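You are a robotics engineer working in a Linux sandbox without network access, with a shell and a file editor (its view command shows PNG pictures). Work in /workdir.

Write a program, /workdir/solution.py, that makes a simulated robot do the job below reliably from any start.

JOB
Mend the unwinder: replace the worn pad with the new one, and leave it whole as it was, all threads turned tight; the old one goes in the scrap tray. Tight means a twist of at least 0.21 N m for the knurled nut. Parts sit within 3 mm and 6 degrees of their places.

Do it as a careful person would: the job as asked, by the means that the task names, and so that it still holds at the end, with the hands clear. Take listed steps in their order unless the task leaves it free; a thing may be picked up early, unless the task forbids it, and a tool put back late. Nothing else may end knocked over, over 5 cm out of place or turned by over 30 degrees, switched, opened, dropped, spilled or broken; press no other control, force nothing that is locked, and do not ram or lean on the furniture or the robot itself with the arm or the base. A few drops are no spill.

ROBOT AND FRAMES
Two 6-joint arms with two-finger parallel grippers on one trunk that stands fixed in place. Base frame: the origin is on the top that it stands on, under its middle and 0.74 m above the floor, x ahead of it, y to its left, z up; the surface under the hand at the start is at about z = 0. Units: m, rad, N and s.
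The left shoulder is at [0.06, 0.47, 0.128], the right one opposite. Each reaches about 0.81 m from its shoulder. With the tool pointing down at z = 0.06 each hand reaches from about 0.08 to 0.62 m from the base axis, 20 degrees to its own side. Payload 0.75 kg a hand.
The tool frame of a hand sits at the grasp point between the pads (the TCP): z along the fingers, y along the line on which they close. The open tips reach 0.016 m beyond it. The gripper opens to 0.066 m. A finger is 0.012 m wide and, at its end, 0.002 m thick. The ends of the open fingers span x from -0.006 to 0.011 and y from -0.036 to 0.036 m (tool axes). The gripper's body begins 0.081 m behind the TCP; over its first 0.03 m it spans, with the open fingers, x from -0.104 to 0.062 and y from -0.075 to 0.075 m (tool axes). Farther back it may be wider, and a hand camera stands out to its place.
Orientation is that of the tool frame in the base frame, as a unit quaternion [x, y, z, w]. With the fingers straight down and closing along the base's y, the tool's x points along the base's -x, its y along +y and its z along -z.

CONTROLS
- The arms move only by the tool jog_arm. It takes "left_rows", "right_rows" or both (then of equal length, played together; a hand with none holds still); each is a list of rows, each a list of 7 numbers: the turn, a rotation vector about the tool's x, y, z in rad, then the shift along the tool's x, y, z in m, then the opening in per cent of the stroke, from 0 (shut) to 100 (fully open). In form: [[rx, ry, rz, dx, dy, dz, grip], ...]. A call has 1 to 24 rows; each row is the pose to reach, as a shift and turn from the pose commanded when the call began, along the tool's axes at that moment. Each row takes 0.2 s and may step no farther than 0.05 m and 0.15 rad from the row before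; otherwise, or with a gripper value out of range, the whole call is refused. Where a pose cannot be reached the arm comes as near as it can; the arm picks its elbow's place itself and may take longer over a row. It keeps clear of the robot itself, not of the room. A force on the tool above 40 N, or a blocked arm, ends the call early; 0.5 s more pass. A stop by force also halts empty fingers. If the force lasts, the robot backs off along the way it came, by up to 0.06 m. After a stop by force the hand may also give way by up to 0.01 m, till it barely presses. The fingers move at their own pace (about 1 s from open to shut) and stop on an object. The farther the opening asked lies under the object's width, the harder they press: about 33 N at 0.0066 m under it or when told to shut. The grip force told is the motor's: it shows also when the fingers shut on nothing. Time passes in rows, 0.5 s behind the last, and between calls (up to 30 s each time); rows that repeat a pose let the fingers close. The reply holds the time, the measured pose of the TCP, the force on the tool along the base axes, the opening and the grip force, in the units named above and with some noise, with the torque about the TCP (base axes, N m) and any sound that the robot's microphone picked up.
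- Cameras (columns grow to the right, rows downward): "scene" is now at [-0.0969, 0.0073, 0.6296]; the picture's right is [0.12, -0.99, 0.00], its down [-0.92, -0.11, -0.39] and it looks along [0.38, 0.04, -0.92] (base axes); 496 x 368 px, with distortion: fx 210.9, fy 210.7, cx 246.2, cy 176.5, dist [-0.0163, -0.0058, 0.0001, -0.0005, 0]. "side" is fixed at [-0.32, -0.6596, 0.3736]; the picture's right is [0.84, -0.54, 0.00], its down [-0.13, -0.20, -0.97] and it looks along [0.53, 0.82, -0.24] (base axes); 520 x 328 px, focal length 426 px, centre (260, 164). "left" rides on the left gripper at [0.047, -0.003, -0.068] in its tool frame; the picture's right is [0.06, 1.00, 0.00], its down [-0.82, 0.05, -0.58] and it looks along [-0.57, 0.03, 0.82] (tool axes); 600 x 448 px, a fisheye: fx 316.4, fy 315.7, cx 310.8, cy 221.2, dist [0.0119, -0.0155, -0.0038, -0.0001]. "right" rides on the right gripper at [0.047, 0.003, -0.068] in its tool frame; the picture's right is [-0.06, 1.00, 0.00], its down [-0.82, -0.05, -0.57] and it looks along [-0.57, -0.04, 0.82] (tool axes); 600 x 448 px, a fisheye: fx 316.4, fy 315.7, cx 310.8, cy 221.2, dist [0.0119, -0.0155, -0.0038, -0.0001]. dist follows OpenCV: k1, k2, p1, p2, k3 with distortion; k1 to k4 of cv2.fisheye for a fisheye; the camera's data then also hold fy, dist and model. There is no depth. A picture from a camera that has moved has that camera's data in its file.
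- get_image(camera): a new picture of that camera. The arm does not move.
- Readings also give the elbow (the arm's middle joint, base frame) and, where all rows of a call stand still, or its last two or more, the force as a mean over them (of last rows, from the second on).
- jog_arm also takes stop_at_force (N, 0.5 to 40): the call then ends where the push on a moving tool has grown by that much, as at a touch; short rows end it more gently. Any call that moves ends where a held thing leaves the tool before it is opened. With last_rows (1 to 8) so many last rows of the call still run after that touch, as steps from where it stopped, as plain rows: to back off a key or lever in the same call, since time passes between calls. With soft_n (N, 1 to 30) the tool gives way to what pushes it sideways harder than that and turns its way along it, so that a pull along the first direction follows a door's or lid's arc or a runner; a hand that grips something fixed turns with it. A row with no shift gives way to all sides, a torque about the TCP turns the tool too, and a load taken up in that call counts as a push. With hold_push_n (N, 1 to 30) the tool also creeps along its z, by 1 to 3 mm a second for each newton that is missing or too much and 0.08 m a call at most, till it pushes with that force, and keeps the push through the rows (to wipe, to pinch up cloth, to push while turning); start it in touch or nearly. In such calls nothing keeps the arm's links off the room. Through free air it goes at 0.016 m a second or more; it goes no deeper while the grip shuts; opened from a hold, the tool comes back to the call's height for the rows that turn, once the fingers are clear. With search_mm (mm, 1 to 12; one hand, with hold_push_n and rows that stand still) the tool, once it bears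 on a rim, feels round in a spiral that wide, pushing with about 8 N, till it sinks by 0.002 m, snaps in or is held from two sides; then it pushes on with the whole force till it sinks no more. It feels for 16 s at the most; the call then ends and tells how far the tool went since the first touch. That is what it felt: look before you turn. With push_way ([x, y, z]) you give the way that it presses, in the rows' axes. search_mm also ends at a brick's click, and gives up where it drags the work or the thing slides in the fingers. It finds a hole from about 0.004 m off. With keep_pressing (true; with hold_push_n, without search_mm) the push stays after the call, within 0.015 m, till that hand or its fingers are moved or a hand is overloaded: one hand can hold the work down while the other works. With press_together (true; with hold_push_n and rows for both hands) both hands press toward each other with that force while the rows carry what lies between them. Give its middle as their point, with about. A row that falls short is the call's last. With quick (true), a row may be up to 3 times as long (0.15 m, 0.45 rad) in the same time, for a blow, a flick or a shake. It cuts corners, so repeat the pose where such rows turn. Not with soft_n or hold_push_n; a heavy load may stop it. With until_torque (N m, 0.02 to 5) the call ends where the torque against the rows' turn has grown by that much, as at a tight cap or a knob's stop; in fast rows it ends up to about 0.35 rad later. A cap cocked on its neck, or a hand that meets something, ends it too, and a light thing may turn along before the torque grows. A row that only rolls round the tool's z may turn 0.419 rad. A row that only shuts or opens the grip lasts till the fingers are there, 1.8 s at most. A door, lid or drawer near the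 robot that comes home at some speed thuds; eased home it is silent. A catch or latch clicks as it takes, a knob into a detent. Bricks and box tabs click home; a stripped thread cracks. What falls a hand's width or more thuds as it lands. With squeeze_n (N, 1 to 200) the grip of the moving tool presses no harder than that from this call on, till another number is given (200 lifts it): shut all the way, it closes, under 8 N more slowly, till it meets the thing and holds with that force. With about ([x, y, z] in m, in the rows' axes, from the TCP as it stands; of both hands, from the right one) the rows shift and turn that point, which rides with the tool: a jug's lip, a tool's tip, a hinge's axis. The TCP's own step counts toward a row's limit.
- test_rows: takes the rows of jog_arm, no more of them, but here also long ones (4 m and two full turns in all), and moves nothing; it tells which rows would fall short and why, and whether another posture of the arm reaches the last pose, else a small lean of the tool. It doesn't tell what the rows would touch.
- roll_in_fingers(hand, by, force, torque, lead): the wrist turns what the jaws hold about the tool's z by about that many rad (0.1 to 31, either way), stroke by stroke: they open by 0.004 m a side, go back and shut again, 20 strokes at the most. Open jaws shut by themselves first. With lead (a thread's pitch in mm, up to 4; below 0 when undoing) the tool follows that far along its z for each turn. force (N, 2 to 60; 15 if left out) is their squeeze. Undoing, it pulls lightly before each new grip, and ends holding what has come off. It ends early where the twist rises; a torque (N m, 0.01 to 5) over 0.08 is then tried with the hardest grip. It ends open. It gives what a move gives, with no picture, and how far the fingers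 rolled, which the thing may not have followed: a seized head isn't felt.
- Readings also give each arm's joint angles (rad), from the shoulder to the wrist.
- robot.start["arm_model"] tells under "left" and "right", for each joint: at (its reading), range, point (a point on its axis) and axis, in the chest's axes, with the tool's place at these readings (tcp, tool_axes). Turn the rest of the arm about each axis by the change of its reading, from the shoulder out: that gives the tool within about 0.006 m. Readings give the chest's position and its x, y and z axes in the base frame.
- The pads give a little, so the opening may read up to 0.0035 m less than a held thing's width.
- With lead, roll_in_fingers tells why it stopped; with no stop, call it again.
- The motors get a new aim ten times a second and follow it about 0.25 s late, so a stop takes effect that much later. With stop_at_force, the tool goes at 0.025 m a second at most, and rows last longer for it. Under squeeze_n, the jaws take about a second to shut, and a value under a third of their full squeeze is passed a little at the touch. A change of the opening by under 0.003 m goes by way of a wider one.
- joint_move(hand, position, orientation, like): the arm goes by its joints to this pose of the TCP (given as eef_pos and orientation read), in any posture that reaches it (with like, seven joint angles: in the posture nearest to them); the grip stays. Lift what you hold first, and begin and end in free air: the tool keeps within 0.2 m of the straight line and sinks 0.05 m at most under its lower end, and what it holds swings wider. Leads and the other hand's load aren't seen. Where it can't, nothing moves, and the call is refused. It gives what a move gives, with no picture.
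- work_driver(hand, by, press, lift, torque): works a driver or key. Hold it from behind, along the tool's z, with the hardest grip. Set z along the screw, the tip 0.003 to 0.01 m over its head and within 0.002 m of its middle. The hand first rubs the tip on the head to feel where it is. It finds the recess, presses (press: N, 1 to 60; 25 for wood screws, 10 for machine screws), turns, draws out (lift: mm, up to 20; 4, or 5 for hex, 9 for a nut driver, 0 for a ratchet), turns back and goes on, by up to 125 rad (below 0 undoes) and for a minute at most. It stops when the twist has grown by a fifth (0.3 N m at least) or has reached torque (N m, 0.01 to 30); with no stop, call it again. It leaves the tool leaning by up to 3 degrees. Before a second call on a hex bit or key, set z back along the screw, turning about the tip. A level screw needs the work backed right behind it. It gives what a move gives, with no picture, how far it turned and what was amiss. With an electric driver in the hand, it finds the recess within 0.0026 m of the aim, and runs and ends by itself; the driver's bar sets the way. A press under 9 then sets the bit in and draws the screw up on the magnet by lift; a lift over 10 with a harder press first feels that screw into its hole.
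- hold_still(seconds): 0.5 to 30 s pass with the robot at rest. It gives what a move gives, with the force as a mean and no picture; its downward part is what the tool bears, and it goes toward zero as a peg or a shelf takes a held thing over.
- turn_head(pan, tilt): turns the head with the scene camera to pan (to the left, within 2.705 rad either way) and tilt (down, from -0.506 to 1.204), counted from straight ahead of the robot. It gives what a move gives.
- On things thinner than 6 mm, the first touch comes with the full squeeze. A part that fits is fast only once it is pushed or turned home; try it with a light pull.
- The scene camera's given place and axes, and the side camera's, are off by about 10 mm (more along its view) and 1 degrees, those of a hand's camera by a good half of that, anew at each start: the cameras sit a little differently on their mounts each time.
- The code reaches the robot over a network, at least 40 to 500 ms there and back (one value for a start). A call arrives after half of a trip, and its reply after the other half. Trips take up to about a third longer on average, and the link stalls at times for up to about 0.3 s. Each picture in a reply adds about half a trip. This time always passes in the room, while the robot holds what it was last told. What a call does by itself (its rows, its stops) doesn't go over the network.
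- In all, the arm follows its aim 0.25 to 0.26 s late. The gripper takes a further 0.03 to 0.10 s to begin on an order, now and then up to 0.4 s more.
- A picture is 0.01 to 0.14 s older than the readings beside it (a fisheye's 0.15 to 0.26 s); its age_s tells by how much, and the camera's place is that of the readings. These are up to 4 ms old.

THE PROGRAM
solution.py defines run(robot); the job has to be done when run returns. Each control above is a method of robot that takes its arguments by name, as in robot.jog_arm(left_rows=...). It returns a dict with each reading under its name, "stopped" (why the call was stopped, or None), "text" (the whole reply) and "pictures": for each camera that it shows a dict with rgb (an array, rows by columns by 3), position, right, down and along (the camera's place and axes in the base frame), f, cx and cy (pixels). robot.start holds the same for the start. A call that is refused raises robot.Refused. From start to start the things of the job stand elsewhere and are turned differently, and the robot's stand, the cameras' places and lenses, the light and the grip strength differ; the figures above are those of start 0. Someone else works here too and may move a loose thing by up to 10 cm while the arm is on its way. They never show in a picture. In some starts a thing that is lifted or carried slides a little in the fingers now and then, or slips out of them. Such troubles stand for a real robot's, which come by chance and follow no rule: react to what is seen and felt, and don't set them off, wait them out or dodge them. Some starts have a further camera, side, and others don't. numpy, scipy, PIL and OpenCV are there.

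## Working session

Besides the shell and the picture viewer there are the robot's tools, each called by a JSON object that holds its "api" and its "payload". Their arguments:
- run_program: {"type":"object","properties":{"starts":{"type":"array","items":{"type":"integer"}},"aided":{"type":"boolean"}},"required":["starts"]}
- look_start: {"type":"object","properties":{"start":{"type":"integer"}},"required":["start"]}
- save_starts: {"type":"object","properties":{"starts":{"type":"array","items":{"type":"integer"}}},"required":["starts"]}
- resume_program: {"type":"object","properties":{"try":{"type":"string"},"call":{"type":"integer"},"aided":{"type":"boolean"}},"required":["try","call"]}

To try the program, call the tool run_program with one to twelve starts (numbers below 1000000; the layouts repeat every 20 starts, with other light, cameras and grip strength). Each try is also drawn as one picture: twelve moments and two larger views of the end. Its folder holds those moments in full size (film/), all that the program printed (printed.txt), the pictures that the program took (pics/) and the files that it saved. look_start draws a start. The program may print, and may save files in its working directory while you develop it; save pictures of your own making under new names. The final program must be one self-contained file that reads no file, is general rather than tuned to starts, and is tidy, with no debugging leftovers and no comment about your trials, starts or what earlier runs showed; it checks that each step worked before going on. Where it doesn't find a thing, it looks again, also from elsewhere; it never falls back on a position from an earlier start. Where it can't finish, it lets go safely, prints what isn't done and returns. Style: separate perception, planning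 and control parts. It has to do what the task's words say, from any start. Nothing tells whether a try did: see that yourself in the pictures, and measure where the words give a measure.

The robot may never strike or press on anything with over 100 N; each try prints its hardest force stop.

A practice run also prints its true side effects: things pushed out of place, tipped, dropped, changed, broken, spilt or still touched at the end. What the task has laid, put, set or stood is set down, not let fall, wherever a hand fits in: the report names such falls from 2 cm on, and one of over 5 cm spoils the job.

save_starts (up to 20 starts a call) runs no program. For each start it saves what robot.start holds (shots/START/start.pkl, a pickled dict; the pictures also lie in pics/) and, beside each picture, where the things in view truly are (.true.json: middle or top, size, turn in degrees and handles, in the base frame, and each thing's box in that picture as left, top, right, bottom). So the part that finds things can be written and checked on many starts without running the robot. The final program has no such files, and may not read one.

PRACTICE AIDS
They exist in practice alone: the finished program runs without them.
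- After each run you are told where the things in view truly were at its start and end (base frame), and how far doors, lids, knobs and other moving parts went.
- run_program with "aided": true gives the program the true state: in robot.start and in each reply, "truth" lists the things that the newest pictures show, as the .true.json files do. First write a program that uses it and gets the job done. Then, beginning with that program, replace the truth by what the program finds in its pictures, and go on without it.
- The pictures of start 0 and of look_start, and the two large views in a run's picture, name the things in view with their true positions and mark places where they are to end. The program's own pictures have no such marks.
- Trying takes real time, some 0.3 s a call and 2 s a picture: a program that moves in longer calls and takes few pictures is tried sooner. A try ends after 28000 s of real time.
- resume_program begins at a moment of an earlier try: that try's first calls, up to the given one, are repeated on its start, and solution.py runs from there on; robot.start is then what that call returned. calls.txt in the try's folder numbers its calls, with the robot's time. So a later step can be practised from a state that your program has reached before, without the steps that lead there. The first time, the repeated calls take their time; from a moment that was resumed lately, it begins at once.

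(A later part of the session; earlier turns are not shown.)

View /workdir/view/a.png

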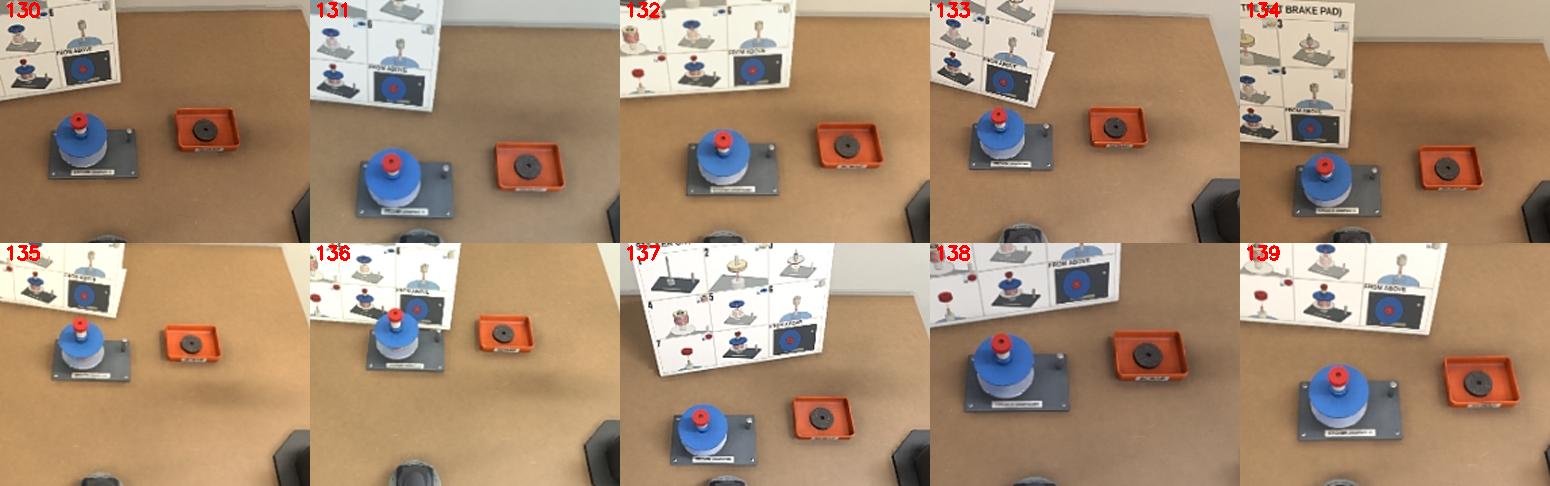

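```bash
cd /workdir && python3 - <<'E'
import cv2,glob,numpy as np,itertools
rows=[]
def tile(f,s):
    im=cv2.resize(cv2.imread(f),(220,164),interpolation=cv2.INTER_AREA); cv2.putText(im,f"{s} {f.split('/')[-1][:-4]}",(3,12),0,0.42,(0,255,255),1); return im
for s in (130,134,137):
    fs=sorted(glob.glob(f'runs/037_start{s}/pics/*.png')); fs=fs[len(fs)//2:]
    best=max((list(g) for k,g in itertools.groupby(fs,key=lambda f:f.endswith('left.png')) if k),key=len)
    print(s,len(best)); r=[tile(f,s) for f in best[:7]]; r+=[np.zeros_like(r[0])]*(7-len(r)); rows.append(np.hstack(r))
rows.append(np.hstack([tile(f'runs/037_start136/pics/{n}.png',136) for n in '439_left 440_right 442_left 443_right 447_right 450_left 453_left'.split()]))
cv2.imwrite('view/a.png',np.vstack(rows))
E
```

```text
130 8
134 9
137 8
```

View /workdir/view/a.png

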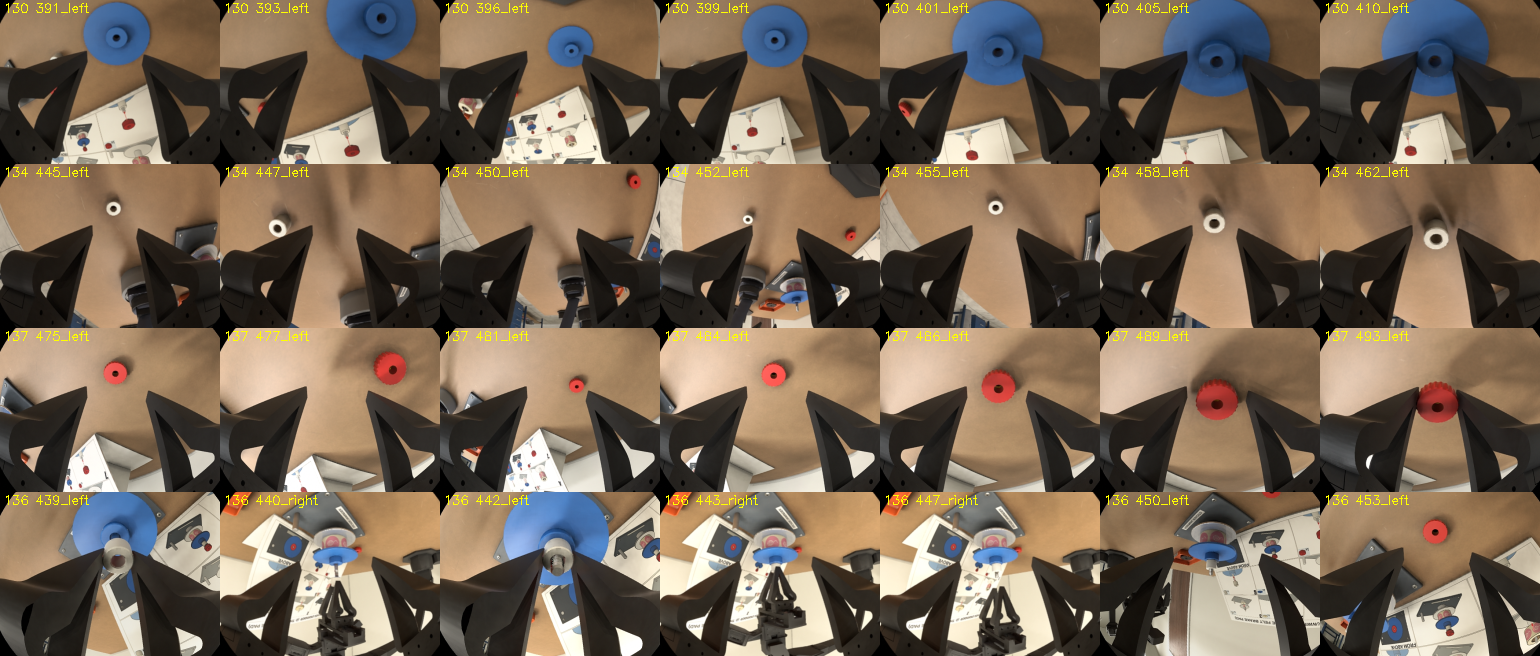

